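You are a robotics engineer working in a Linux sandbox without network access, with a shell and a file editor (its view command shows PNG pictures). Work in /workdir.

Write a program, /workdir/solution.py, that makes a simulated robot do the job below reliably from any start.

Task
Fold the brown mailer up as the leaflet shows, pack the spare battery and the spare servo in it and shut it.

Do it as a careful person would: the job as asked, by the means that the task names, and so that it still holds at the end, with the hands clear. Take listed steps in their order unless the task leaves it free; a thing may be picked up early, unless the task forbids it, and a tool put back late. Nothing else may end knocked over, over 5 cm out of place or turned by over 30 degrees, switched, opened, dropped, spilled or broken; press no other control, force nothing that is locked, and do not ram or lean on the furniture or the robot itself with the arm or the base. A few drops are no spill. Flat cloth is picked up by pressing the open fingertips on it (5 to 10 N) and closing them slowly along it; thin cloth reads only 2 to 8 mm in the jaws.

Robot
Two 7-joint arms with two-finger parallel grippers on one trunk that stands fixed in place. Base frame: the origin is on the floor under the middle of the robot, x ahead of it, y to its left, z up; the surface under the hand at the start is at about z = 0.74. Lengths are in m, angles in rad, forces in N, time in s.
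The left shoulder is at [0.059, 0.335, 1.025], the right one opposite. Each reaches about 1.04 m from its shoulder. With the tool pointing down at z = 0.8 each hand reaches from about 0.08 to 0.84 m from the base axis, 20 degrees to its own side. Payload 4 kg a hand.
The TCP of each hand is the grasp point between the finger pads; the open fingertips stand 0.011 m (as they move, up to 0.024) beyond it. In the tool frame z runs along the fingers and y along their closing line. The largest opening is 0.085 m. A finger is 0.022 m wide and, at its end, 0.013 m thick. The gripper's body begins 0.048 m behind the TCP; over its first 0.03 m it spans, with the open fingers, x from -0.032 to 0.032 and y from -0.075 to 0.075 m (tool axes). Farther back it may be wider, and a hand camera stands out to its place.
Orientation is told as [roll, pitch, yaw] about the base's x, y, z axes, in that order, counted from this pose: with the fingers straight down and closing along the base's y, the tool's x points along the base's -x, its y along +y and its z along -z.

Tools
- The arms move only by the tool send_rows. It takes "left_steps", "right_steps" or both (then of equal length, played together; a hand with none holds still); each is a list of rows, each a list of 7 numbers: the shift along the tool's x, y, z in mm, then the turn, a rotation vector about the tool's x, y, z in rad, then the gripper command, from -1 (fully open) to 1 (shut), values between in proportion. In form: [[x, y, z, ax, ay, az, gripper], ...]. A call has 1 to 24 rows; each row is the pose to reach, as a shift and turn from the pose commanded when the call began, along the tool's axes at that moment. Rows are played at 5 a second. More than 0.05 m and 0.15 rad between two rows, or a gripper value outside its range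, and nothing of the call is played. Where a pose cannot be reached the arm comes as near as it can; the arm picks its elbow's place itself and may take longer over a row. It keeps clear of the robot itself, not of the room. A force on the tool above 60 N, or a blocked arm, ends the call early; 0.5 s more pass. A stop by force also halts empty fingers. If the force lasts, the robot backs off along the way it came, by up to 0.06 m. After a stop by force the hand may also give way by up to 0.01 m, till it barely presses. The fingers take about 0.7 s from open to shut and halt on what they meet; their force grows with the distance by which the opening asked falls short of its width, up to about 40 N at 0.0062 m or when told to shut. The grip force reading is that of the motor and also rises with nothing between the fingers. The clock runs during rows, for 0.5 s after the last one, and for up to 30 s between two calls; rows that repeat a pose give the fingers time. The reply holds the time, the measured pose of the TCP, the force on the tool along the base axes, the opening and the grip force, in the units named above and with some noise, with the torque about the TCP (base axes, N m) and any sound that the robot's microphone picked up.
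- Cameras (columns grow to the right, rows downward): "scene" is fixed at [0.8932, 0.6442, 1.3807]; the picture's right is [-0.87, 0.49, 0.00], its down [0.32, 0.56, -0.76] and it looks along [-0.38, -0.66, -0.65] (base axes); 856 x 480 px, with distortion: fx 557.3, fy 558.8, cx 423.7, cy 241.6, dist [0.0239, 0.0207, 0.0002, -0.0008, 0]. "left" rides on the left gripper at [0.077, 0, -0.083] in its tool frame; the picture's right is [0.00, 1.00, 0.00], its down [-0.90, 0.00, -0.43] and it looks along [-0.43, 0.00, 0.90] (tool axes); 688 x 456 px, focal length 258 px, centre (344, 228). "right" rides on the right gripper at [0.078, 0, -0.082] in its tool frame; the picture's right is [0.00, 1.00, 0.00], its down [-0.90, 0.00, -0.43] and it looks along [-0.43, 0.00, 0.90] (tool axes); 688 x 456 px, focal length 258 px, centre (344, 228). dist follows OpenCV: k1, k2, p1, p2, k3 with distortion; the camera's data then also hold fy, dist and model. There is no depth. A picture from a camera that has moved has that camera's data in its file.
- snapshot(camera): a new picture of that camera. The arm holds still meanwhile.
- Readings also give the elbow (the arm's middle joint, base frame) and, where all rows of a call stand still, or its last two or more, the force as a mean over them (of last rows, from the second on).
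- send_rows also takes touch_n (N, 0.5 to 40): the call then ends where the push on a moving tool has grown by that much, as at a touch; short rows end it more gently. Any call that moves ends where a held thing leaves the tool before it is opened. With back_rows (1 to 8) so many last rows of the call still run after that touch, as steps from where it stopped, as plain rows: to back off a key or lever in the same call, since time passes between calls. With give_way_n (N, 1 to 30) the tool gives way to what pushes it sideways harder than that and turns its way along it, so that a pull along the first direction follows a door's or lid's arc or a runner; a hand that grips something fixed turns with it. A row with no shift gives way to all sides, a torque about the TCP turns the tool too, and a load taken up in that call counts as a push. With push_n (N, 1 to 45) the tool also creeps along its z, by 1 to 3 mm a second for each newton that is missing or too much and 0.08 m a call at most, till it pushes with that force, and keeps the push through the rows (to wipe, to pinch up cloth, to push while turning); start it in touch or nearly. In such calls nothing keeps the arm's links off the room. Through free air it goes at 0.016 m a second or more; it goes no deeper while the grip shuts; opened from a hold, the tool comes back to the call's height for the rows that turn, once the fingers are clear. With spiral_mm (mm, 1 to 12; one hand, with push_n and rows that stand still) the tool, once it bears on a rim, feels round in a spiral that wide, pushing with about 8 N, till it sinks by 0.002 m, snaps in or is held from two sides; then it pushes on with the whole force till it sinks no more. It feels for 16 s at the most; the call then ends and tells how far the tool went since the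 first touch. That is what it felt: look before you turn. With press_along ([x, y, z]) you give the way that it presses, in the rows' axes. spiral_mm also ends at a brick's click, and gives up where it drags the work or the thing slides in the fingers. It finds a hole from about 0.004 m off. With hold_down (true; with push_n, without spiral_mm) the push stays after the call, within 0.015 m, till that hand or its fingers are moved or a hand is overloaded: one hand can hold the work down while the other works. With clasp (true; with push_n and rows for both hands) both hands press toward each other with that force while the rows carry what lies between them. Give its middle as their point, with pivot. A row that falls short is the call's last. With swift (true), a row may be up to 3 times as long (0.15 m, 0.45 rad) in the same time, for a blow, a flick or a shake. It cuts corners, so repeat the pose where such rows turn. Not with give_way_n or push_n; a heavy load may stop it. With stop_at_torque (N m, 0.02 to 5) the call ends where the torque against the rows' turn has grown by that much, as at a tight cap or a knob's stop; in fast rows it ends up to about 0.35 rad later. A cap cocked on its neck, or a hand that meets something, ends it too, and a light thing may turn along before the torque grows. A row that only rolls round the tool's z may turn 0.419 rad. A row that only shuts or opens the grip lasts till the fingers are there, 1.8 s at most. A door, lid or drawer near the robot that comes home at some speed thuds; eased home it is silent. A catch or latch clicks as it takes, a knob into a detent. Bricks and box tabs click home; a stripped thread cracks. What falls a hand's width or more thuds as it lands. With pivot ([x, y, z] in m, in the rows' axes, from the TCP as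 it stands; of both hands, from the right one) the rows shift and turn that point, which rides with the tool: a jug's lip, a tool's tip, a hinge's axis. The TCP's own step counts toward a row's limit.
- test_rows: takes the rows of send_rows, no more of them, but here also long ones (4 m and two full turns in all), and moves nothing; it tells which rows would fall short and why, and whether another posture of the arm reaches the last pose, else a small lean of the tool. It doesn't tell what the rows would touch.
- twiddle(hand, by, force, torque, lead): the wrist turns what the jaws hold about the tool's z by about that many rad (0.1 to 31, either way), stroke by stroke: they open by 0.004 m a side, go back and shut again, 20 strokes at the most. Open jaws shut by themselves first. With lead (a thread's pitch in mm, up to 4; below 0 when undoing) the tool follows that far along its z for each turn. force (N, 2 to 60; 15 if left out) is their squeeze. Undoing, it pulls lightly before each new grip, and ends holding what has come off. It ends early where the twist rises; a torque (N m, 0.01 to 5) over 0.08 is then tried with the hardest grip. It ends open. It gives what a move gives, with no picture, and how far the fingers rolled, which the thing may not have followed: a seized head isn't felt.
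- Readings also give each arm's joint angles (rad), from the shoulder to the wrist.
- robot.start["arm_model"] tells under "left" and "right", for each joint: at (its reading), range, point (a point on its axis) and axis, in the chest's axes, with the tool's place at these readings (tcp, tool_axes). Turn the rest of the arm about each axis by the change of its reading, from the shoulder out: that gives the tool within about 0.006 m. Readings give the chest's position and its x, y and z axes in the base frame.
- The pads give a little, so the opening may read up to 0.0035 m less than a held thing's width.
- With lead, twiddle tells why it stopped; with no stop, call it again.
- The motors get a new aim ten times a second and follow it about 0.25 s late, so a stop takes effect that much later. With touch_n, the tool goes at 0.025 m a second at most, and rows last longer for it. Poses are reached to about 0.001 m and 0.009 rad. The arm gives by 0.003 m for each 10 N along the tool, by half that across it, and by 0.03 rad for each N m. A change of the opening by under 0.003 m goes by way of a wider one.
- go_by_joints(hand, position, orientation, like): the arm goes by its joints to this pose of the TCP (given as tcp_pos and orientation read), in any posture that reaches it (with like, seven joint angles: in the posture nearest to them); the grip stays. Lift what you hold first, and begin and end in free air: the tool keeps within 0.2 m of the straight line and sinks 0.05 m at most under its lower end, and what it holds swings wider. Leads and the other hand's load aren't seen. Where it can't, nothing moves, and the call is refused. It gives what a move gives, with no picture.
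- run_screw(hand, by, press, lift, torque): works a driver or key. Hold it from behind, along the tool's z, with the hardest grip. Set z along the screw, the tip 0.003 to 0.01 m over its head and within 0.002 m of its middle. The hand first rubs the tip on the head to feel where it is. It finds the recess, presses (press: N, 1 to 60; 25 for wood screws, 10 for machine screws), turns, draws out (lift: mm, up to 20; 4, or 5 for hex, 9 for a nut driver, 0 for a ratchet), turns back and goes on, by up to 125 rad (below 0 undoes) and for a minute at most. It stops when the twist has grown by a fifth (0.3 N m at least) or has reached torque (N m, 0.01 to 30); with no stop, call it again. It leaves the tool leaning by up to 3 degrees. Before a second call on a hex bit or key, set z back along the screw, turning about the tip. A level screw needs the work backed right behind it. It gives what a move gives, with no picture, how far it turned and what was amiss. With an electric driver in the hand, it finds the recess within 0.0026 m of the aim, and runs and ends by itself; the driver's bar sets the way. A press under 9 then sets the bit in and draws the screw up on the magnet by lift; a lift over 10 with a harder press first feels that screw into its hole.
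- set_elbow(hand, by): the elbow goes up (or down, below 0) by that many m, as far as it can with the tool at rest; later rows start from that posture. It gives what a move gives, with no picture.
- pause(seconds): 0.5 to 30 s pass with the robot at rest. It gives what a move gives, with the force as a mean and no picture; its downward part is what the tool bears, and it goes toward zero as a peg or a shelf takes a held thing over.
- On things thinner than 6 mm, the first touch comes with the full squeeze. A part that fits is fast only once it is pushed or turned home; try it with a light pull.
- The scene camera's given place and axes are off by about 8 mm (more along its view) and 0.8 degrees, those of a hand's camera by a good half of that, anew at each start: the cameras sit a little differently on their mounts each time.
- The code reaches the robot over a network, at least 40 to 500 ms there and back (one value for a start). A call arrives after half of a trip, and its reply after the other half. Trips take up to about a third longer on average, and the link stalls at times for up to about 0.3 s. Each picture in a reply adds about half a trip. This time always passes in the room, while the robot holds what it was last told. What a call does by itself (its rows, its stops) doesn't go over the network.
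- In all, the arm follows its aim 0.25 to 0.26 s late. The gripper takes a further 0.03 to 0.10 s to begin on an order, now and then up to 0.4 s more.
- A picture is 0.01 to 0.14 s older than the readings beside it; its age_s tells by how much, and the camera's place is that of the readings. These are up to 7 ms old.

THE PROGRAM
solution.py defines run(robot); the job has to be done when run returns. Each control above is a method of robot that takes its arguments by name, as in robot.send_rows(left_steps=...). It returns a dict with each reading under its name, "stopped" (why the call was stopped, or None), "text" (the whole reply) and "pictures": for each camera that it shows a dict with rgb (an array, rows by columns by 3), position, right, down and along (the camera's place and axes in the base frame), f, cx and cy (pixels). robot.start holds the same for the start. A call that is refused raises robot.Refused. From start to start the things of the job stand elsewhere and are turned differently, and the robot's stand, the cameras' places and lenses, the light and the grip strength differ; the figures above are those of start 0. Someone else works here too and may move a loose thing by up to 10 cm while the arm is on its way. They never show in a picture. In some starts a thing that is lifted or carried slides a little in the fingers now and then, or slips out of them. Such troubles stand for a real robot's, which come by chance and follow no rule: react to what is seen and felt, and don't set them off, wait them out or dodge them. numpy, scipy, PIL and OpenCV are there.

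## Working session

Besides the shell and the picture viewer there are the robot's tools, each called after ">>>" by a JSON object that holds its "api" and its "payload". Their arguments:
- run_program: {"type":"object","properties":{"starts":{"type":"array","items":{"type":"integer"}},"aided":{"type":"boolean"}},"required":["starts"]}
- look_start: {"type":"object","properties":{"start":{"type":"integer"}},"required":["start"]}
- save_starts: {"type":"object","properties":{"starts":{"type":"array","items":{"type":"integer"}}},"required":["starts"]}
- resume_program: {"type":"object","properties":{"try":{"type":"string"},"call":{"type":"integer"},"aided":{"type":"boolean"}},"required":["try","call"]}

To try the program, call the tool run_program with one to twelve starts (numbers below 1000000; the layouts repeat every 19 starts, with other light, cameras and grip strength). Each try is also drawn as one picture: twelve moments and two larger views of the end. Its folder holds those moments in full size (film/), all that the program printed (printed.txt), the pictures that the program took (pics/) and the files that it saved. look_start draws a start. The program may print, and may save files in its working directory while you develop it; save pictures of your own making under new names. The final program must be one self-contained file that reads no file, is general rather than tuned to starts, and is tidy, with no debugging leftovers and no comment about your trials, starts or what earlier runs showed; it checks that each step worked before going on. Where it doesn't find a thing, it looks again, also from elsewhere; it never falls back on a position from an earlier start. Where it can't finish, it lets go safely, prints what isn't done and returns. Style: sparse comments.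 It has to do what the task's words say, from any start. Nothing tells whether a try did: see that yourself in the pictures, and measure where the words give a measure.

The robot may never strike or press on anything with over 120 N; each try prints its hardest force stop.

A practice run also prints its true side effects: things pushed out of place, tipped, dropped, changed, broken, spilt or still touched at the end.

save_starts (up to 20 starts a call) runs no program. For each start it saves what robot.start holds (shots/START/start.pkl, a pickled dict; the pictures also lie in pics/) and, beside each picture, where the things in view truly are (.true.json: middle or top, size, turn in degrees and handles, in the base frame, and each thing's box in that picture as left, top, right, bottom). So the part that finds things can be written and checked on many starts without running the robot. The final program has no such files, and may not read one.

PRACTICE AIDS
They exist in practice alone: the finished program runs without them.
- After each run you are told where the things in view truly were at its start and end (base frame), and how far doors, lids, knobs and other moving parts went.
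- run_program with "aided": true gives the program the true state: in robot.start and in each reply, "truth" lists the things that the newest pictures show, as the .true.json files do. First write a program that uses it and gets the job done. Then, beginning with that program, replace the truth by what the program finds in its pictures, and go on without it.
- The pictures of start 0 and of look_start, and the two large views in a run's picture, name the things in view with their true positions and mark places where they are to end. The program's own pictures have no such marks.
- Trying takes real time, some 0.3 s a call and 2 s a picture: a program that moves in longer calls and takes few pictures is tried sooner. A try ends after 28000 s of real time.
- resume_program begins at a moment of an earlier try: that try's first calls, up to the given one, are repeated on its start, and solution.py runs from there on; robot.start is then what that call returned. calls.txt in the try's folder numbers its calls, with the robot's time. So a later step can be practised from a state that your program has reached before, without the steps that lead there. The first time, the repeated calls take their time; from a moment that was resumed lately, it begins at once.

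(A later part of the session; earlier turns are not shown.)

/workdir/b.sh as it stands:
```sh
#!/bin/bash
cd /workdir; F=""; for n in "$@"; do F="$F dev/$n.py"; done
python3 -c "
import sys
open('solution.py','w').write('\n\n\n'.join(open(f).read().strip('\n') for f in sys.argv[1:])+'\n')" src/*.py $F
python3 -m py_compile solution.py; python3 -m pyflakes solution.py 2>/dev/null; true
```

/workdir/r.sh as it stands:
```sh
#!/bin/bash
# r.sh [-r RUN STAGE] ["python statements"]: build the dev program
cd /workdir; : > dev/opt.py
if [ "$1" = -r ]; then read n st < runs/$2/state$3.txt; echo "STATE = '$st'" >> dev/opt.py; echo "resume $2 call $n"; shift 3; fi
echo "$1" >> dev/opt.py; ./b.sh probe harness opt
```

```bash
cd /workdir; cat src/a_geometry.py src/c_blank.py src/f_poses.py
```

```text
"""Folds the brown mailer, packs the battery and the servo in it and shuts it.

Lengths are in mm and angles in degrees. The mailer's frame has its origin under the middle
of its floor, x to the right and y toward the lid. A side is +1 for right and -1 for left,
for the hands as for the flaps. A pose is (TCP position, tool axes, finger gap).
"""
import collections
import itertools
import re

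import cv2
import numpy as np
from scipy.spatial.transform import Rotation

X, Y, Z = np.eye(3)
RIGHT, LEFT = SIDES = 1, -1
NAME = {RIGHT: 'right', LEFT: 'left'}
DOWN = np.diag([-1., 1., -1.])
TIP = np.array([(i * x, j * y, z) for x, y, z in ((11, 6.5, 0), (7.5, 13, -6)) for i in SIDES for j in SIDES])


class Failed(Exception):
    pass


def check(condition, trouble):
    if not condition:
        raise Failed(trouble)


def V(*a):
    return np.array(a, float)


def cosd(a):
    return np.cos(np.radians(a))


def sind(a):
    return np.sin(np.radians(a))


def wrap(a):
    return (a + 180) % 360 - 180


def norm(v):
    return float(np.linalg.norm(v))


def lengths(vectors):
    return np.linalg.norm(vectors, axis=-1)


def unit(v):
    return np.asarray(v, float) / norm(v)


def bearing(v):
    return np.degrees(np.arctan2(v[1], v[0]))


def rotvec(v):
    return cv2.Rodrigues(np.asarray(v, float))[0]


def rot(axis, a):
    return rotvec(unit(axis) * np.radians(a))


def turn_of(R):
    return Rotation.from_matrix(R).as_rotvec()


def sweep(a, b, step):
    return list(np.linspace(a, b, int(np.ceil(abs(b - a) / step)) + 1))


def keyed(keys, step):
    """Keyframes filled in so that their first three numbers change by small steps."""
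    keys = np.array(keys, float)
    out = [keys[0]]
    for a, b in zip(keys, keys[1:]):
        n = int(max(1, np.ceil(np.abs(b - a)[:3].sum() / step)))
        out += [a + (b - a) * k / n for k in range(1, n + 1)]
    return out


class Frame:
    """A place on the table and a turn about the upright."""

    def __init__(self, x, y, yaw, z):
        self.origin, self.yaw, self.R = V(x, y, z), yaw, rot(Z, yaw)

    def to_base(self, p):
        return self.origin + np.asarray(p, float) @ self.R.T

    def from_base(self, p):
        return (p - self.origin) @ self.R

    def pose(self, pose):
        return self.to_base(pose[0]), self.R @ pose[1], pose[2]

    def moved(self, dx, dy, dyaw=0, dz=0):
        return Frame(self.origin[0] + dx, self.origin[1] + dy, self.yaw + dyaw, self.origin[2] + dz)

    def apart(self, other):
        """How far a point 120 mm from the middle may be from its place in the other frame."""
        return norm(self.origin - other.origin) + 2.1 * abs(wrap(self.yaw - other.yaw))


def hand(heading, lean_x=0, lean_y=0, side=RIGHT):
    """Tool axes with the camera's side at this heading and the wrist leaning toward +x, +y; mirrored for LEFT."""
    if side == LEFT:
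        heading, lean_x = 180 - heading, -lean_x
    return rotvec(np.radians([-lean_y, lean_x, 0])) @ rot(Z, heading - 180) @ DOWN


def heading_and_lean(R):
    axis = np.cross(Z, -R[:, 2])
    lean = axis * np.arctan2(norm(axis), -R[2, 2]) / max(norm(axis), 1e-9)
    return bearing(rotvec(-lean) @ R[:, 0]), lean


def tip_length(gap):
    return float(np.interp(gap, [0, 10, 20, 40, 60, 85], [24, 24.3, 24.1, 22.5, 19, 11]))


def put(tip, R, gap=0, at=(0, 0)):
    """The pose that brings the point `at` of the fingertips' plane to `tip`."""
    return np.array(tip, float) - R @ V(at[0], at[1], tip_length(gap)), R, gap


def shifted(pose, *by):
    return pose[0] + V(*by), pose[1], pose[2]


def withdrawn(pose, by):
    return shifted(pose, *-by * pose[1][:, 2])


def opened(pose, gap):
    return pose[0], pose[1], gap


def hand_boxes(gap):
    """The hand's bulk: the corners of boxes in tool axes."""
    t, g = tip_length(gap), gap / 2
    finger = [(11, g, g + 6.5, t - 37.5, t), (7.5, g + 6.5, g + 13, t - 39, t - 6),
              (13.5, g + 1, g + 31, t - 58, t - 39), (19.5, max(2, g - 12), g + 16, -60, t - 45),
              (19.5, 42, 75, -98, -36)]
    boxes = [((-x, s * y0, z0), (x, s * y1, z1)) for s in SIDES for x, y0, y1, z0, z1 in finger]
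    boxes += [((-32, -42, -100), (32, 42, -48)), ((-44, -44, -330), (44, 44, -100)),
              ((36, -15, -128), (101, 15, -82)), ((36, -46, -195), (88, 46, -150))]
    return np.array([list(itertools.product(*zip(*box))) for box in boxes], float)


def hand_points(pose):
    p, R, gap = pose
    boxes, shares = hand_boxes(gap), np.array(list(itertools.product(np.linspace(0, 1, 4), repeat=3)))
    return (boxes[:, :1] + shares * (boxes[:, -1:] - boxes[:, :1])).reshape(-1, 3) @ R.T + p


def clearance(pose, points):
    """How far the points keep from the hand; below 0 if some are inside it."""
    boxes, local = hand_boxes(pose[2]), ((points - pose[0]) @ pose[1])[:, None]
    return np.maximum(boxes.min(1) - local, local - boxes.max(1)).max(2).min(initial=100)


def arc(x, y, radius, a, b):
    return [(x + radius * cosd(k), y + radius * sind(k)) for k in np.linspace(a, b, 5)]


def turned(rotations, vectors):
    return np.einsum('nij,nj->ni', rotations, vectors)


def cut_panels():
    """name: (parent, point on the crease, its direction, outline) in the flat blank."""
    def both(half):
        return half + [(-x, y) for x, y in half[::-1]]

    panels = {'floor': (None, (0, 0), (1, 0), both([(78.3, -46.5), (78.3, 46.5)])),
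              'front': ('floor', (0, -46.5), (-1, 0), both(arc(0, -98.5, 10, 90, 0) + [(75, -98.5), (75, -46.5)])),
              'back': ('floor', (0, 46.5), (1, 0), both([(75, 46.5), (75, 99.6)])),
              'lid': ('back', (0, 99.6), (1, 0), both([(67.3, 99.6), (67.3, 189.1)])),
              'tuck': ('lid', (0, 189.1), (1, 0), both([(62, 189.1)] + arc(40, 213.5, 22, 0, 90)))}
    ear = [(75, 49), (113, 49), (117, 53), (117, 81.5), (92, 96.5), (75, 97.5)]
    paired = {'front ear': ('front', 75, [(x, -y) for x, y in ear[::-1]]),
              'back ear': ('back', 75, ear),
              'outer': ('floor', 78.3, [(78.3, -48), (131.3, -48), (131.3, 48), (78.3, 48)]),
              'top': ('outer', 131.3, [(131.3, -44), (138.2, -44), (138.2, 44), (131.3, 44)]),
              'inner': ('top', 138.2, [(138.2, -44), (189, -41), (189, -9), (191.5, -8), (191.5, 8), (189, 9),
                                       (189, 41), (138.2, 44)]),
              'wing': ('lid', 67.3, [(67.3, 102), (76, 104), (85, 109), (94, 117), (102, 127), (111.3, 143),
                                     (111.3, 167), (67.3, 182)])}
    for s, (name, (parent, x, outline)) in itertools.product(SIDES, paired.items()):
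        panels[name, s] = ((parent, s) if parent in paired else parent, (s * x, 0), (0, -s),
                           [(s * a, b) for a, b in outline[::s]])
    return panels


class Blank:
    """The card as panels 3 mm thick, hinged at half their thickness."""
    PANELS = cut_panels()
    NAMES = list(PANELS)

    def __init__(self):
        self.label = np.full((1000, 1000), -1, 'i2')
        self.moves = np.eye(len(self.NAMES), dtype=bool)
        self.parent, rim = [], []
        for k, (parent, _, _, outline) in enumerate(self.PANELS.values()):
            self.parent.append(self.NAMES.index(parent) if parent else 0)
            self.moves[k] |= self.moves[self.parent[k]]
            corners = np.array(outline)
            cv2.fillPoly(self.label, [np.round(corners * 2 + 500).astype('i4')], k)
            for a, b in zip(corners, np.roll(corners, -1, 0)):
                n = int(norm(b - a) / 5 + .3)
                rim += [(*(a + (b - a) * (i + .5) / n), 1.5, *unit(b - a), 0, k) for i in range(n)]
        rim = np.array(rim)
        self.points, self.along, self.owner = rim[:, :3], rim[:, 3:6], rim[:, 6].astype(int)
        self.outward = np.cross(self.along, Z)
        self.pivots = np.array([(*p[1], 1.5) for p in self.PANELS.values()])
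        self.axes = np.array([(*p[2], 0.) for p in self.PANELS.values()])

    def fold(self, angles):
        """Each panel's rotation and shift from its place in the flat blank."""
        R, t = [np.eye(3)], [np.zeros(3)]
        for k, name in enumerate(self.NAMES[1:], 1):
            up = self.parent[k]
            R.append(R[up] @ rotvec(self.axes[k] * np.radians(angles.get(name, 0))))
            t.append(R[up] @ self.pivots[k] + t[up] - R[k] @ self.pivots[k])
        return np.array(R), np.array(t)

    def beyond(self, creases):
        """Which panels turn with any of these creases."""
        return self.moves[:, [self.NAMES.index(name) for name in creases]].any(1)

    def first_hit(self, R, t, eye, points):
        """Where the rays from the eye through the points meet card, as a share of the way to the points."""
        e = np.einsum('kj,kji->ki', eye - t, R)[:, None]
        d = (points - eye) @ R
        share = (1.5 - e[..., 2]) / np.where(abs(d[..., 2]) < 1e-6, 1e-6, d[..., 2])
        spots = e[..., :2] + share[..., None] * d[..., :2]
        u, v = np.clip(spots * 2 + 500.5, 0, 999).astype(int).transpose(2, 0, 1)
        hit = (self.label[v, u] == np.arange(len(R))[:, None]) & (share > 0)
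        return np.where(hit, share, np.inf).min(0)

    def edges(self, angles, eye, panels=None):
        """Panel edges in sight of the eye: points, outward directions, panels and whether no card is behind."""
        R, t = self.fold(angles)
        pick = slice(None) if panels is None else panels[self.owner]
        owner = self.owner[pick]
        middle, along, outward = (turned(R[owner], v[pick]) for v in (self.points, self.along, self.outward))
        middle, normal = middle + t[owner], R[owner][:, :, 2]
        ray = middle - eye
        distance = lengths(ray)
        across = np.cross(ray, along)
        length = lengths(across)
        across *= (np.sign((across * outward).sum(1)) / (length + 1e-9))[:, None]
        near, outer = -np.sign((ray * normal).sum(1)), np.sign((across * normal).sum(1))
        points = middle + normal * (.75 * (near + outer))[:, None]
        seen = (self.first_hit(R, t, eye, points) > 1 - 4 / distance) & (length > .3 * distance)
        beside = [points + across * (1.5 + distance * k)[:, None] for k in (.008, .02)]
        beyond = np.min([self.first_hit(R, t, eye, spots) for spots in beside], 0)
        seen &= beyond > 1 + 4 / distance
        return points[seen], across[seen], owner[seen], np.isinf(beyond[seen])

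    def levers(self, angles, points, owner, creases):
        """How the points move for a degree at each of these creases."""
        R, t = self.fold(angles)
        return [np.radians(np.cross(R[k] @ self.axes[k], points - R[k] @ self.pivots[k] - t[k]))
                * self.moves[owner, k][:, None] for k in creases]

    def filling(self, angles, step=4):
        """Points all over the card."""
        R, t = self.fold(angles)
        v, u = np.array(np.nonzero(self.label[::2 * step, ::2 * step] >= 0)) * 2 * step
        owner, points = self.label[v, u], np.c_[u / 2 - 250, v / 2 - 250, np.full(len(u), 1.5)]
        return turned(R[owner], points) + t[owner]


BLANK = Blank()


FINGER = np.array([(s * x, y, z) for x, y, z in ((11, -3, 0), (11, 3.5, 0), (7.5, 10, -6)) for s in SIDES])
# Ear angles, and the hand's heading and leans at each.
EAR_HAND = {1: ([0, 40, 80, 120, 160], [178, 145, 105, 90, 90], [47, 45, 35, 30, 28], [-3, -14, -24, -25, -25]),
            -1: ([0, 60, 160], [270, 270, 270], [20, 20, 12], [-5, -8, -6])}


def swung(out, a, up=Z):
    return out * cosd(a) + up * sind(a)


def bulge(R, direction, points=TIP):
    """How far the fingertips stand out in that direction."""
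    return float((points @ R.T @ direction).max())


def against(hinge, out, a, length, inset, R):
    """Shut fingers on the outer side of a flap at angle a, their end `inset` from its free edge."""
    along, normal, axis = swung(out, a), swung(out, a - 90), np.cross(out, Z)
    edge, finger = hinge + length * along + 1.5 * normal, unit(R[:, 2] - axis * (R[:, 2] @ axis))
    if finger @ normal > 0:
        aside = np.cross(axis, finger)
        return put(edge + inset * finger + aside * bulge(R, -aside), R)
    return put(edge - inset * along + normal * bulge(R, -normal), R)


def under(hinge, out, a, length, R):
    return against(hinge, out, a, length, np.interp(a, [0, 45, 70], [10, 12, 15]), R)


def ear_pose(s, end, wall, a):
    """Shut fingers on the outer face of the ear of the front (end -1) or back (end 1) wall."""
    keys = EAR_HAND[end]
    R = hand(*[np.interp(a, keys[0], values) for values in keys[1:]], s)
    wall += np.interp(a, [0, 20, 70, 120], [0, 4, 4, 0 if end < 0 else -8])
    inward = swung(end * Y, wall + 90)
    normal = swung(s * X, a - 90, inward)
    spot = V(s * 75, end * 46.5, 1.5) + 25 * swung(end * Y, wall) + 28 * swung(s * X, a, inward)
    return put(spot + normal * (1.5 + bulge(R, -normal, np.vstack([TIP, TIP - 12 * Z]))), R)


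def back_grip(s, a, gap=0):
    """The fingers round the upright tuck, with back wall and lid raised together to angle a."""
    R, radius = hand(0, 0, -np.interp(a, [60, 135], [0, 15]), -s), np.interp(a, [0, 30], [142.6, 144.6])
    return opened(withdrawn(put(V(s * 10, 46.5, 1.5) + radius * swung(Y, a), R), 20.5), gap)


def ear_view(s):
    return put((s * 150, -80, 110), hand(270, 20, -5, s))


def ear_grip(s, back, gap, away=0):
    turn = rot(X, back - 90)
    R = turn @ hand(270, 0, -20, s)
    return opened(withdrawn(put(V(s * 75, 46.5, 1.5) + turn @ V(0, -19, 27), R), away), gap)


def side_pose(s, outer, top, inner, inset, lean):
    """Shut fingers on the outer face of the inner wall."""
    hinge = V(s * 78.3, 0, 1.5) + 53 * swung(s * X, outer) + 6.9 * swung(s * X, outer + top)
    pose = against(hinge, s * X, outer + top + inner, 50.8, inset, hand(270, lean, -10, s))
    return shifted(pose, 0, 0, max(0, .5 + bulge(pose[1], -Z) - pose[0][2] - 24 * pose[1][2, 2]))


def iron_pose(s, top, lean, force):
    """The fingertips' end on the ridge over the top strip, pressing with that force."""
    normal = swung(s * X, 90 - lean)
    ridge = V(s * 78.3, 0, 54.5) + 6.9 * swung(s * X, 90 + top) + 3 * normal
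    return put(ridge - force * normal * V(.8, 0, .4), hand(270, lean, -8, s))


def straddle(s, outer, height, lean, gap):
    """The open hand over a side wall, the end of its outer pad on the outer wall."""
    R, gap = hand(270, lean, -10, s), 4 * round(gap / 4)
    spot = V(s * 78.3, 0, 1.5) + height * swung(s * X, outer) + 1.5 * swung(s * X, outer - 90)
    return put(spot, R, gap, (0, np.sign(R[0, 1]) * s * gap / 2))


def lid_axes(back, lid):
    return V(0, 46.5, 1.5) + 53.1 * swung(Y, back), swung(Y, back + lid), swung(Y, back + lid + 90)


def wing_pose(s, back, lid, a):
    """One finger of the open hand on a wing, the other behind the lid."""
    hinge, along, inward = lid_axes(back, lid)
    R = rot(X, back - 90) @ hand(0, 68, 0, s)
    finger, normal = np.sign(R[:, 1] @ inward), swung(s * X, a - 90, inward)
    spot = hinge + 50 * along + s * 67.3 * X + 31 * swung(s * X, a, inward)
    spot += normal * (1.5 + bulge(R, -normal, FINGER * (1, finger, 1)))
    gap = 4 * round((44 if a < 85 else (spot - hinge) @ inward - 1.5 + np.interp(a, [85, 110], [12, 0])) / 4)
    return put(spot, R, gap, (0, finger * (gap / 2 + 3)))


def tuck_grip(back, lid, tuck, gap, away=0):
    hinge, along, inward = lid_axes(back, lid)
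    R = rot(X, back + lid + tuck - 90) @ hand(0, 72)
    return opened(withdrawn(put(hinge + 89.5 * along + 32 * X + 28 * swung(along, tuck, inward), R), away), gap)


def corner_pose(back, slope, inset, tilt, gap):
    """The open hand over the corner of lid and tuck, the end of its rear pad on the lid."""
    hinge, along, inward = lid_axes(back, slope - back)
    R, gap = rot(X, tilt) @ hand(180, 20), 4 * round(gap / 4)
    return put(hinge + (89.5 - inset) * along - 1.5 * inward + 32 * X, R, gap, (-11, np.sign(R[1, 1]) * gap / 2))


def corner_key(slope, tuck):
    """The numbers for corner_pose at which the front pad bends the tuck to this angle."""
    span = -25 * X - 1.5 * Z - 28 * swung(X, tuck) - 1.5 * swung(X, tuck - 90)
    return slope, 25, wrap(slope + bearing(span[::2])), norm(span)
```

```bash
cd /workdir; cat src/d_sight.py src/e_table.py
```

```text
CELL = 4

# A face that an item may show: its coloured boxes and its label as (x0, y0, x1, y1) about the grip, and its middle.
Face = collections.namedtuple('Face', 'boxes label offset')
Item = collections.namedtuple('Item', 'channel width faces')
ITEMS = {'battery': Item(1, 30, [Face([(-15, -26, 15, 26)], (-7, -21, 7, 21), 0),
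                                 Face([(-8, -26, 8, 26)], (0, 0, 0, 0), 0)]),
         'servo': Item(2, 33, [Face([(-16.5, -9.5, 16.5, 21.5), (-22.5, 14.5, 22.5, 18), (-8, 21, 8, 26)],
                                    (-14, -10, 14, 11), 8),
                               Face([(-8.5, -17, 8.5, 17)], (0, 0, 0, 0), 0)])}


def sample(image, uv):
    uv = np.asarray(uv, 'f4')
    return cv2.remap(image, uv[..., 0], uv[..., 1], cv2.INTER_LINEAR, borderMode=cv2.BORDER_REPLICATE)


def blur(image, sigma):
    return cv2.GaussianBlur(image, (0, 0), sigma)


def warmth(rgb):
    return np.log((rgb[..., 0] + 5) / (rgb[..., 2] + 5))


class View:
    """A hand camera's picture. `mount` is that camera's shared correction: shift and turn in its own axes."""

    def __init__(self, picture, side, mount, hands):
        self.rgb = np.asarray(picture['rgb'], 'f4')
        self.side, self.mount = side, mount
        self.f, self.centre = picture['f'], V(picture['cx'], picture['cy']) - .5
        axes = np.array([picture[k] for k in ('right', 'down', 'along')]).T
        self.given = V(*picture['position']) * 1000, rotvec(turn_of(axes))
        self.update()
        covered = np.zeros(self.rgb.shape[:2], 'u1')
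        for p, R, gap in hands:
            for box in hand_boxes(gap) @ R.T + p:
                uv, depth = self.project(np.linspace(box[::2], box[1::2], 9).reshape(-1, 3))
                if (depth > 12).sum() > 2:
                    cv2.fillConvexPoly(covered, cv2.convexHull(np.round(uv[depth > 12]).astype('i4')), 1)
        covered[[0, -1]], covered[:, [0, -1]] = 1, 1
        self.room = cv2.distanceTransform(1 - covered, cv2.DIST_L2, 3)

    def update(self):
        p, R = self.given
        self.eye, self.axes = p + R @ self.mount[:3], R @ rotvec(np.radians(self.mount[3:]))

    def project(self, points):
        q = (points - self.eye) @ self.axes
        return self.centre + self.f * q[..., :2] / np.maximum(q[..., 2:], 1), q[..., 2]

    def from_above(self, grid):
        """The picture's colours at these points of the room, and where it shows them."""
        uv, depth = self.project(grid)
        return sample(self.rgb, uv), (sample(self.room, uv) > 4) & (depth > 20)

    def edges(self, frame, angles, panels=None):
        points, across, owner, free = BLANK.edges(angles, frame.from_base(self.eye), panels)
        if not len(points):
            return points, across, owner, free, np.zeros((0, 2)), np.zeros((0, 2))
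        uv, depth = self.project(frame.to_base(points))
        normal = self.project(frame.to_base(points + across))[0] - uv
        normal /= lengths(normal)[:, None] + 1e-9
        shown = (sample(self.room, uv[None])[0] > 5) & (depth > 25)
        return tuple(v[shown] for v in (points, across, owner, free, uv, normal))

    def profiles(self, uv, normal, span):
        """The colours across each edge point, and how much the card's colour fades at each pixel on the way."""
        line = uv[:, None] + normal[:, None] * np.arange(-span - 3, span + 4)[:, None]
        tangent = (normal[:, ::-1] * (1, -1))[:, None]
        rgb = np.mean([sample(self.rgb, line + tangent * k) for k in (-2, -1, 0, 1, 2)], 0)
        warm, n = warmth(rgb), 2 * span + 1
        step = sum(warm[:, k:k + n] - warm[:, 6 - k:6 - k + n] for k in range(3)) / 3
        return rgb, step * (sample(self.room, line)[:, 3:-3] > 2)

    def support(self, frame, angles, panels):
        """By how much the edges of these panels that the picture bears out outnumber the others."""
        _, _, _, free, uv, normal = self.edges(frame, angles, panels)
        if not len(uv):
            return 0
        rgb, step = self.profiles(uv, normal, 2)
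        light = np.log(rgb.sum(2) + 15)
        line = np.minimum(abs(light[:, 4:-2] - light[:, 2:-4]).max(1) / .2, 1)
        outline = np.clip((step * (.6, .9, 1, .9, .6)).max(1) / np.maximum(step.max(1), .4), 0, 1)
        card = warmth(rgb[:, :3]).mean(1) > .3
        return (card * np.where(free, np.maximum(outline, .5 * line), .8 * line) - .45).sum()

    def find_outline(self, uv, normal, span):
        """How many pixels along its normal each point lies from a step out of card colour, and if there is one."""
        (rgb, step), rows = self.profiles(uv, normal, span), np.arange(len(uv))
        best = (np.minimum(step, .5 + step / 5) * (1 - .4 * np.linspace(-1, 1, 2 * span + 1) ** 2)).argmax(1)
        near = rgb[rows[:, None], best[:, None] + np.arange(7)]
        card = near[..., 0] - near[..., 2] * (near[:, 5:, 0].sum(1) / (near[:, 5:, 2].sum(1) + 1))[:, None]
        fall = np.maximum(-np.diff(card), 0) ** 2 + 1e-6
        return best - span + fall @ (np.arange(6) - 2.5) / fall.sum(1), step[rows, best] > .25


def fit(views, frame, angles, spread, panels=None, spans=(14, 8, 5, 3, 3), calibrate=False):
    """Lays the model's outline on the pictures. `spread` tells how far each crease may be from its given angle.

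    Returns the frame, the angles and the share of the outline that was found where the model has it.
    """
    creases = [BLANK.NAMES.index(name) for name in spread]
    mounts = {v.side: v.mount for v in views} if calibrate else {}
    prior = 1 / V(30, 30, 10, *spread.values(), *[5, 5, 5, .6, .6, .6] * len(mounts)) ** 2
    n, angles, share = 3 + len(creases), dict(angles), 0
    change = np.r_[np.zeros(n), np.ravel(list(mounts.values()))]
    for span in spans:
        rows, misses, total = [], [], 0
        for view in views:
            points, across, owner, free, uv, normal = view.edges(frame, angles, panels)
            if not free.any():
                continue
            points, across, owner, uv, normal = (v[free] for v in (points, across, owner, uv, normal))
            miss, found = view.find_outline(uv, normal, span)
            world, out = frame.to_base(points), across @ frame.R.T
            J = np.zeros((len(points), len(prior)))
            J[:, :2] = out[:, :2]
            levers = [np.radians(np.cross(Z, points))] + BLANK.levers(angles, points, owner, creases)
            J[:, 2:n] = np.transpose([(lever * across).sum(1) for lever in levers])
            if calibrate:
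                k = n + 6 * list(mounts).index(view.side)
                J[:, k:k + 6] = -np.c_[out @ view.axes, np.radians(np.cross(world - view.eye, out)) @ view.axes]
            rows.append((J * lengths(view.project(world + out)[0] - uv)[:, None])[found])
            misses.append(miss[found])
            total += len(points)
        if not total:
            break
        J, miss, step = np.vstack(rows), np.concatenate(misses), np.zeros(len(prior))
        for scale in span * V(1, .7, .5, .35, .25, .25):
            weight = .1 / (1 + ((miss - J @ step) / scale) ** 2) ** 2
            step = np.linalg.solve(J.T * weight @ J + np.diag(prior), J.T @ (weight * miss) - prior * change)
        change += step
        frame = frame.moved(*step[:3])
        angles.update({name: angles.get(name, 0) + d for name, d in zip(spread, step[3:])})
        for mount, d in zip(mounts.values(), step[n:].reshape(-1, 6)):
            mount += d
        for view in views:
            view.update()
        share = (abs(miss - J @ step) < 1.5).sum() / max(total, 60)
    return frame, angles, share


def level_grid(xs, ys, z):
    return np.stack(np.meshgrid(xs, ys, [z], indexing='ij'), -1)[:, :, 0]


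def table_grid(z):
    return level_grid(np.arange(60., 1000, CELL), np.arange(-560., 700, CELL), z)


def find_blank(views, z):
    """Searches the whole table for the flat blank's outline."""
    grid, half = table_grid(z), 64
    slope, count = np.zeros((2, *grid.shape[:2]), 'f4'), 0
    for view in views:
        rgb, shown = view.from_above(grid)
        step = np.array(np.gradient(blur(warmth(rgb), 1.5)))
        slope += step / np.maximum(np.hypot(*step), .12) * cv2.erode(shown.astype('u1'), np.ones((5, 5)))
        count = count + shown
    slope /= np.maximum(count, 1)
    points, across, _, free = BLANK.edges({}, V(0, 50, 1e4))
    found = []
    for yaw in range(-180, 180, 4):
        R = rot(Z, yaw)
        i, j = np.round(points[free] @ R.T / CELL + half).astype(int).T[:2]
        kernel = np.zeros((2, 2 * half + 1, 2 * half + 1), 'f4')
        kernel[:, i, j] = -(across[free] @ R.T).T[:2]
        score = sum(cv2.filter2D(s, -1, k, borderType=cv2.BORDER_CONSTANT) for s, k in zip(slope, kernel))
        at = np.unravel_index(score.argmax(), score.shape)
        found.append((score[at] / free.sum(), *grid[at][:2], yaw))
    score, x, y, yaw = max(found)
    return Frame(x, y, yaw, z), score


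def search(views, frame, angles, panels, reach):
    """Searches round the mailer's last place for the outline of these panels."""
    steps = np.arange(-reach, reach + 1, 6)
    shifts = level_grid(steps, steps, 0).reshape(-1, 3)
    slopes = []
    for view in views:
        slope = np.dstack(np.gradient(blur(warmth(view.rgb), 3))[::-1])
        slopes.append(slope * ((view.room > 5) / np.maximum(lengths(slope), .04))[..., None])
    found = []
    for turn in sweep(-.4 * reach, .4 * reach, 4):
        trial, score = frame.moved(0, 0, turn), np.zeros(len(shifts))
        for view, slope in zip(views, slopes):
            points, across, _, free = BLANK.edges(angles, trial.from_base(view.eye), panels)
            points, across = trial.to_base(points[free][::2]), across[free][::2] @ trial.R.T
            if len(points):
                normal = view.project(points + across)[0] - view.project(points)[0]
                normal /= lengths(normal)[:, None] + 1e-9
                score -= (sample(slope, view.project(points + shifts[:, None])[0]) * normal).sum((1, 2))
        found.append((score.max(), *shifts[score.argmax(), :2], turn))
    return frame.moved(*max(found)[1:])


def hue(rgb, channel):
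    """From 0 to 1: how far this colour channel stands out above the other two."""
    tone = np.log(rgb + 10)
    return np.clip((tone[..., channel] - np.delete(tone, channel, -1).max(-1) - .1) / .2, 0, 1)


def find_item(views, item, frame, last):
    """Searches the whole table for a patch of the item's colour and size, best near the mailer or its last place."""
    grid = table_grid(frame.origin[2] + 12)
    total, count = 0, 0
    for view in views:
        rgb, shown = view.from_above(grid)
        total, count = total + hue(rgb, ITEMS[item].channel) * shown, count + shown
    radius = np.hypot(*np.mgrid[-48:49:CELL, -48:49:CELL])
    middle, ring = radius < 22, (radius > 38) & (radius < 49)
    colour = (total / np.maximum(count, 1)).astype('f4')
    score = cv2.filter2D(colour, -1, middle / middle.sum() - 4 * ring / ring.sum())
    score -= np.minimum(lengths(grid - frame.origin) - 400, lengths(grid - last) - 120).clip(0) / 300
    at = np.unravel_index(score.argmax(), score.shape)
    return grid[at] if score[at] > .15 else None


def find_grip(view, item, near):
    """The frame in which the fingers, closing along x, take the item, and the offset of its middle along y."""
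    kind, half = ITEMS[item], 70
    u = np.arange(-half, half + 1.)
    grid = near + np.stack([*np.meshgrid(u, u), np.full((len(u), len(u)), 3)], -1)
    rgb, shown = view.from_above(grid)
    colour = (hue(rgb, kind.channel) * shown).astype('f4')
    square = np.stack(np.meshgrid(u[half - 36:half + 37], u[half - 36:half + 37]), -1)
    for boxes, label, offset in kind.faces:
        found = []
        for yaw in range(0, 360, 3):
            local = square @ rot(Z, yaw)[:2, :2]
            depth = [np.minimum(local - b[:2], b[2:] - local).min(2) for b in (label, *boxes)]
            inside = np.clip(np.max(depth[1:], 0) + .5, 0, 1)
            weight = inside * (depth[0] < 0) - (1 - inside) * (np.max(depth[1:], 0) > -7)
            score = cv2.filter2D(colour, -1, weight, borderType=cv2.BORDER_CONSTANT)
            at = np.unravel_index(score.argmax(), score.shape)
            found.append((score[at] / weight[weight > 0].sum(), *grid[at][:2], yaw))
        score, x, y, yaw = max(found)
        if score > .38:
            return Frame(x, y, yaw, near[2] - 12), offset
    return None
class Table:
    """A map of the table top: how far each place is from its edge and from what stands on it."""
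    TINTS = np.array([[1 / 3, 1 / 3, 1 / 3], [2.5, 0, -2.5], [-1.25, 2.5, -1.25]]).T

    def __init__(self, views, frame, items):
        self.grid = table_grid(frame.origin[2])
        covered = self.mask([frame.to_base(BLANK.filling({}))]) | self.grown(self.mask([[p] for p in items]), 44)
        covered = self.grown(covered, 12)
        known = self.grown(covered, 16) & ~covered
        maps = [(view.side, *view.from_above(self.grid)) for view in views]
        patches = []
        for side in SIDES:
            tones = [(np.log(blur(rgb, .9) + 10) @ self.TINTS, shown) for s, rgb, shown in maps if s == side]
            usual = np.median(np.vstack([tone[known & shown] for tone, shown in tones]), 0)
            for tone, shown in tones:
                steep = np.sqrt((np.array(np.gradient(tone, axis=(0, 1))) ** 2).sum((0, 3)))
                even = shown & (steep < .07) & (abs(tone - usual) < (1.5, .55, .3)).all(2)
                patches.append(cv2.connectedComponents(self.grown(even, -8).astype('u1'))[1])
        free = known.copy()
        for _, patch in itertools.product(range(2), patches):
            met = np.bincount(patch[free], minlength=patch.max() + 1) > 25
            free |= met[patch] & (patch > 0)
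        free &= ~known | np.any(patches, 0)
        top = np.zeros(free.shape, 'u1')
        broad = self.grown(self.grown(free, -12), 26)
        cv2.fillConvexPoly(top, cv2.convexHull(cv2.findNonZero(broad.astype('u1'))), 1)
        free = self.grown(self.grown(free | covered, 34), -20)
        self.inside = self.distance(top > 0) - self.distance(top == 0)
        things = ~free & (self.inside >= 12)
        bulky, things = self.grown(self.grown(things, -16), 16).astype('u1'), things.astype('u1')
        for outline in cv2.findContours(bulky, cv2.RETR_EXTERNAL, cv2.CHAIN_APPROX_SIMPLE)[0]:
            cv2.fillConvexPoly(things, cv2.convexHull(outline), 1)
        self.clear = self.distance((things == 0) | covered)

    def cells(self, points):
        cells = np.round((np.asarray(points)[..., :2] - self.grid[0, 0, :2]) / CELL).astype(int)
        return tuple(np.moveaxis(np.clip(cells, 0, np.array(self.grid.shape[:2]) - 1), -1, 0))

    def at(self, field, points):
        return field[self.cells(points)]

    def mask(self, clouds):
        mask = np.zeros(self.grid.shape[:2], bool)
        for points in clouds:
            mask[self.cells(points)] = True
        return mask

    def distance(self, mask):
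        return cv2.distanceTransform(mask.astype('u1'), cv2.DIST_L2, 5) * CELL

    def grown(self, mask, by):
        return self.distance(~mask) <= by if by > 0 else self.distance(mask) > -by

    def lack(self, field, origins, points, margin):
        """By how much the worst of the points, set off from each origin, misses the margin."""
        return np.maximum(margin - self.at(field, origins[..., None, :] + points), 0).max(-1)

    def crowding(self, pose):
        """How much of the hand is over or close to something that stands on the table, or may stand beside it."""
        points = hand_points(pose)
        low = points[points[:, 2] < self.grid[0, 0, 2] + 290]
        return ((15 - self.at(self.clear, low)).clip(0) + 2 * (self.at(self.inside, low) < -30)).sum() / 100

    def work_places(self, arms):
        """Where the mailer is to lie for its front and back, for its sides and for its lid."""
        z, R = self.grid[0, 0, 2], rot(Z, -90)
        origins = np.array([(x, y, z) for x in range(315, 600, 5) for y in range(-180, 220, 10)])

        def both(*points):
            return np.array([(s * x, y, 0) for x, y in points for s in SIDES]) @ R.T

        def with_tuck_hand(s):
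            return (self.lack(self.inside, origins, V(s * 28, -98.5, 0)[None] @ R.T, 10)
                    + self.lack(self.inside, origins, V(-s * 160, 0, 0)[None] @ R.T, 30)
                    + np.maximum(arms.stretch(s, origins + R @ V(0, 265, 24)) - 690, 0))

        rim = BLANK.points[::3]
        first = (np.where(origins[:, 1] < 0, with_tuck_hand(RIGHT), with_tuck_hand(LEFT))
                 + self.lack(self.inside, origins, both((78, -46)), 10)
                 + self.lack(self.clear, origins, np.vstack([rim @ R.T, both((15, 264))]), 8)
                 + lengths((origins - V(335, 20, z)) * (.03, .06, 0)))
        off_middle = .06 * lengths(origins - V(465, 20, z))
        second = (self.lack(self.inside, origins, both((200, -26)), 8) + off_middle
                  + self.lack(self.clear, origins, np.vstack([rim[rim[:, 1] < 100] @ R.T, both((230, 0))]), 12))
        third = (self.lack(self.inside, origins, both((80, -50)), 20) + off_middle
                 + self.lack(self.clear, origins, both((110, 100)), 12))
        return [Frame(*origins[cost.argmin(), :2], -90, z) for cost in (first, second, third)]

    def route(self, start, goal, points):
        """Frames from start to goal that turn the blank where there is most room."""
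        pivot, turn = V(0, 60, 0), wrap(goal.yaw - start.yaw)
        a, b = start.to_base(pivot), goal.to_base(pivot)
        vias = (a + b) / 2 + np.array([(x, y, 0) for x in range(-150, 151, 15) for y in range(-150, 151, 15)])

        def along(via, k):
            share = np.interp(k, [0, .2, .8, 1], [0, 0, 1, 1]) if abs(turn) > 20 else k
            middle = via + (a - via) * max(0, 1 - k / .3) + (b - via) * max(0, k / .3 - 7 / 3)
            return middle, start.yaw + turn * share

        cost = .1 * np.hypot(lengths(vias - a), lengths(vias - b))
        for k in np.linspace(0, 1, 21):
            middle, yaw = along(vias, k)
            outline = (points - pivot) @ rot(Z, yaw).T
            cost += (self.lack(self.clear, middle, outline, 10) + np.maximum(100 - self.at(self.inside, middle), 0)
                     + np.maximum(170 - middle[:, 0] - outline[:, 0].min(), 0) / 2)
        frames = [start]
        for k in np.linspace(0, 1, 400):
            middle, yaw = along(vias[cost.argmin()], k)
            frame = Frame(*(middle - rot(Z, yaw) @ pivot)[:2], yaw, a[2])
            if frame.apart(frames[-1]) > 6:
                frames.append(frame)
        return frames + [goal]

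    def parking(self, taken, item, others, arms):
        """A hand, and a place where it can put the item clear of the area taken."""
        places = self.grid + V(0, 0, 12)
        margins = [3 * (self.inside - 42), 1.5 * (self.clear - 65), 1.5 * (self.distance(~taken) - 55),
                   places[..., 0] - 230, *[lengths(places - p) - 90 for p in others]]
        costs = []
        for s in SIDES:
            stretch = arms.stretch(s, places)
            misses = np.minimum(margins + [670 - stretch, stretch - 290, 90 - s * places[..., 1]], 0)
            costs.append((misses ** 2).sum(0) / 15 + .08 * lengths(places - item) + .2 * (120 - self.clear).clip(0)
                         + 1e4 * (s * item[1] > 90))
        k, *cell = np.unravel_index(np.argmin(costs), np.shape(costs))
        return SIDES[k], places[tuple(cell)]


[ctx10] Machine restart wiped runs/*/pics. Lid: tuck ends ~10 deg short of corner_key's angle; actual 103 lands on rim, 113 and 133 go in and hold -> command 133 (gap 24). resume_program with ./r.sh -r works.
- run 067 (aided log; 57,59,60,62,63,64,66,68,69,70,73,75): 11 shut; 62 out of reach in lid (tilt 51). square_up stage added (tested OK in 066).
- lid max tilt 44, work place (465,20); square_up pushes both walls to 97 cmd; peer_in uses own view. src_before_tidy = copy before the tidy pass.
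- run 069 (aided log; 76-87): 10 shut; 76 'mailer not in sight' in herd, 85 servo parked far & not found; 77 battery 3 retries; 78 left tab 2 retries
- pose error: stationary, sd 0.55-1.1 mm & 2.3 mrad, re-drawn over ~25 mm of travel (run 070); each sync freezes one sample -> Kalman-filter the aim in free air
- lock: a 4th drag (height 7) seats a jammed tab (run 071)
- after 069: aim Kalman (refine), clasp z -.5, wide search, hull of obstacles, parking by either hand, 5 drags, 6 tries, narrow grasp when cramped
```

```bash
cd /workdir; grep -E 'aim off|aim rms' runs/072_*/log.txt | cut -c1-170 | head -60; ./r.sh "OVERRIDE=False"; python3 tmp/fake.py 069_start83 2>&1 | tail -5
```

```text
runs/072_start100/log.txt:     aim off left sight:1168 [ 1.7  5.3 -0.4] [-0.5  0.3  0.1]
runs/072_start100/log.txt:     aim off right rise:1099 [ 5.4 -0.5 -1.5] [0.5 0.2 0.6]
runs/072_start100/log.txt:     aim off right views_from:983 [-5.4  0.2  0.1] [-0.2 -1.3 -0.3]
runs/072_start100/log.txt:     aim off left views_from:983 [ 2.3 -0.8  3.4] [ 0.5 -1.1  1.1]
runs/072_start100/log.txt:     aim off right rise:1099 [-5.5  2.4 -0.2] [-0.5 -0.4  0.6]
runs/072_start100/log.txt:     aim off right views_from:983 [ 4.3 -1.6  0.1] [-0.2  0.9  0. ]
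runs/072_start100/log.txt:  aim rms [1.92, 1.4, 1.24] 64
runs/072_start102/log.txt:  aim rms [0.68, 0.51, 0.61] 52
runs/072_start104/log.txt:  aim rms [0.92, 1.15, 1.07] 58
runs/072_start123/log.txt:  aim rms [0.63, 0.66, 0.65] 58
runs/072_start88/log.txt:     aim off left survey:1005 [-0.1 -3.9 -1.5] [-0.3 -0.5  0.3]
runs/072_start88/log.txt:     aim off left slide:1264 [-3.2 -2.7  0.8] [-0.3 -0.8 -0.2]
runs/072_start88/log.txt:     aim off left bend_tuck:1342 [-1.3  3.8 -0.3] [0.2 0.8 0.9]
runs/072_start88/log.txt:     aim off right hold_flat:1109 [1.4 3.6 1.4] [0.6 0.4 0. ]
runs/072_start88/log.txt:  aim rms [1.25, 1.49, 1.39] 52
runs/072_start89/log.txt:  aim rms [0.62, 0.6, 0.6] 52
runs/072_start90/log.txt:  aim rms [0.66, 0.73, 0.59] 45
runs/072_start91/log.txt:  aim rms [0.95, 0.89, 0.87] 52
runs/072_start92/log.txt:  aim rms [0.53, 0.68, 0.56] 52
runs/072_start93/log.txt:  aim rms [0.59, 0.49, 0.77] 52
runs/072_start94/log.txt:  aim rms [0.64, 0.7, 0.39] 45
runs/072_start95/log.txt:  aim rms [0.73, 0.61, 0.51] 34
  pick servo [358.8 -77.8 769.3] heading -32 crowding 0.0
  parked servo [434.8 334.2 769.3] crowding 0.0
  pick battery [ 531.2 -227.6  769.3] heading 127 crowding 0.0
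  pick servo [436.8 331.6 769.3] heading -53 crowding 0.0
069_start83 left 0 rows 3453.5 cpu 18
```

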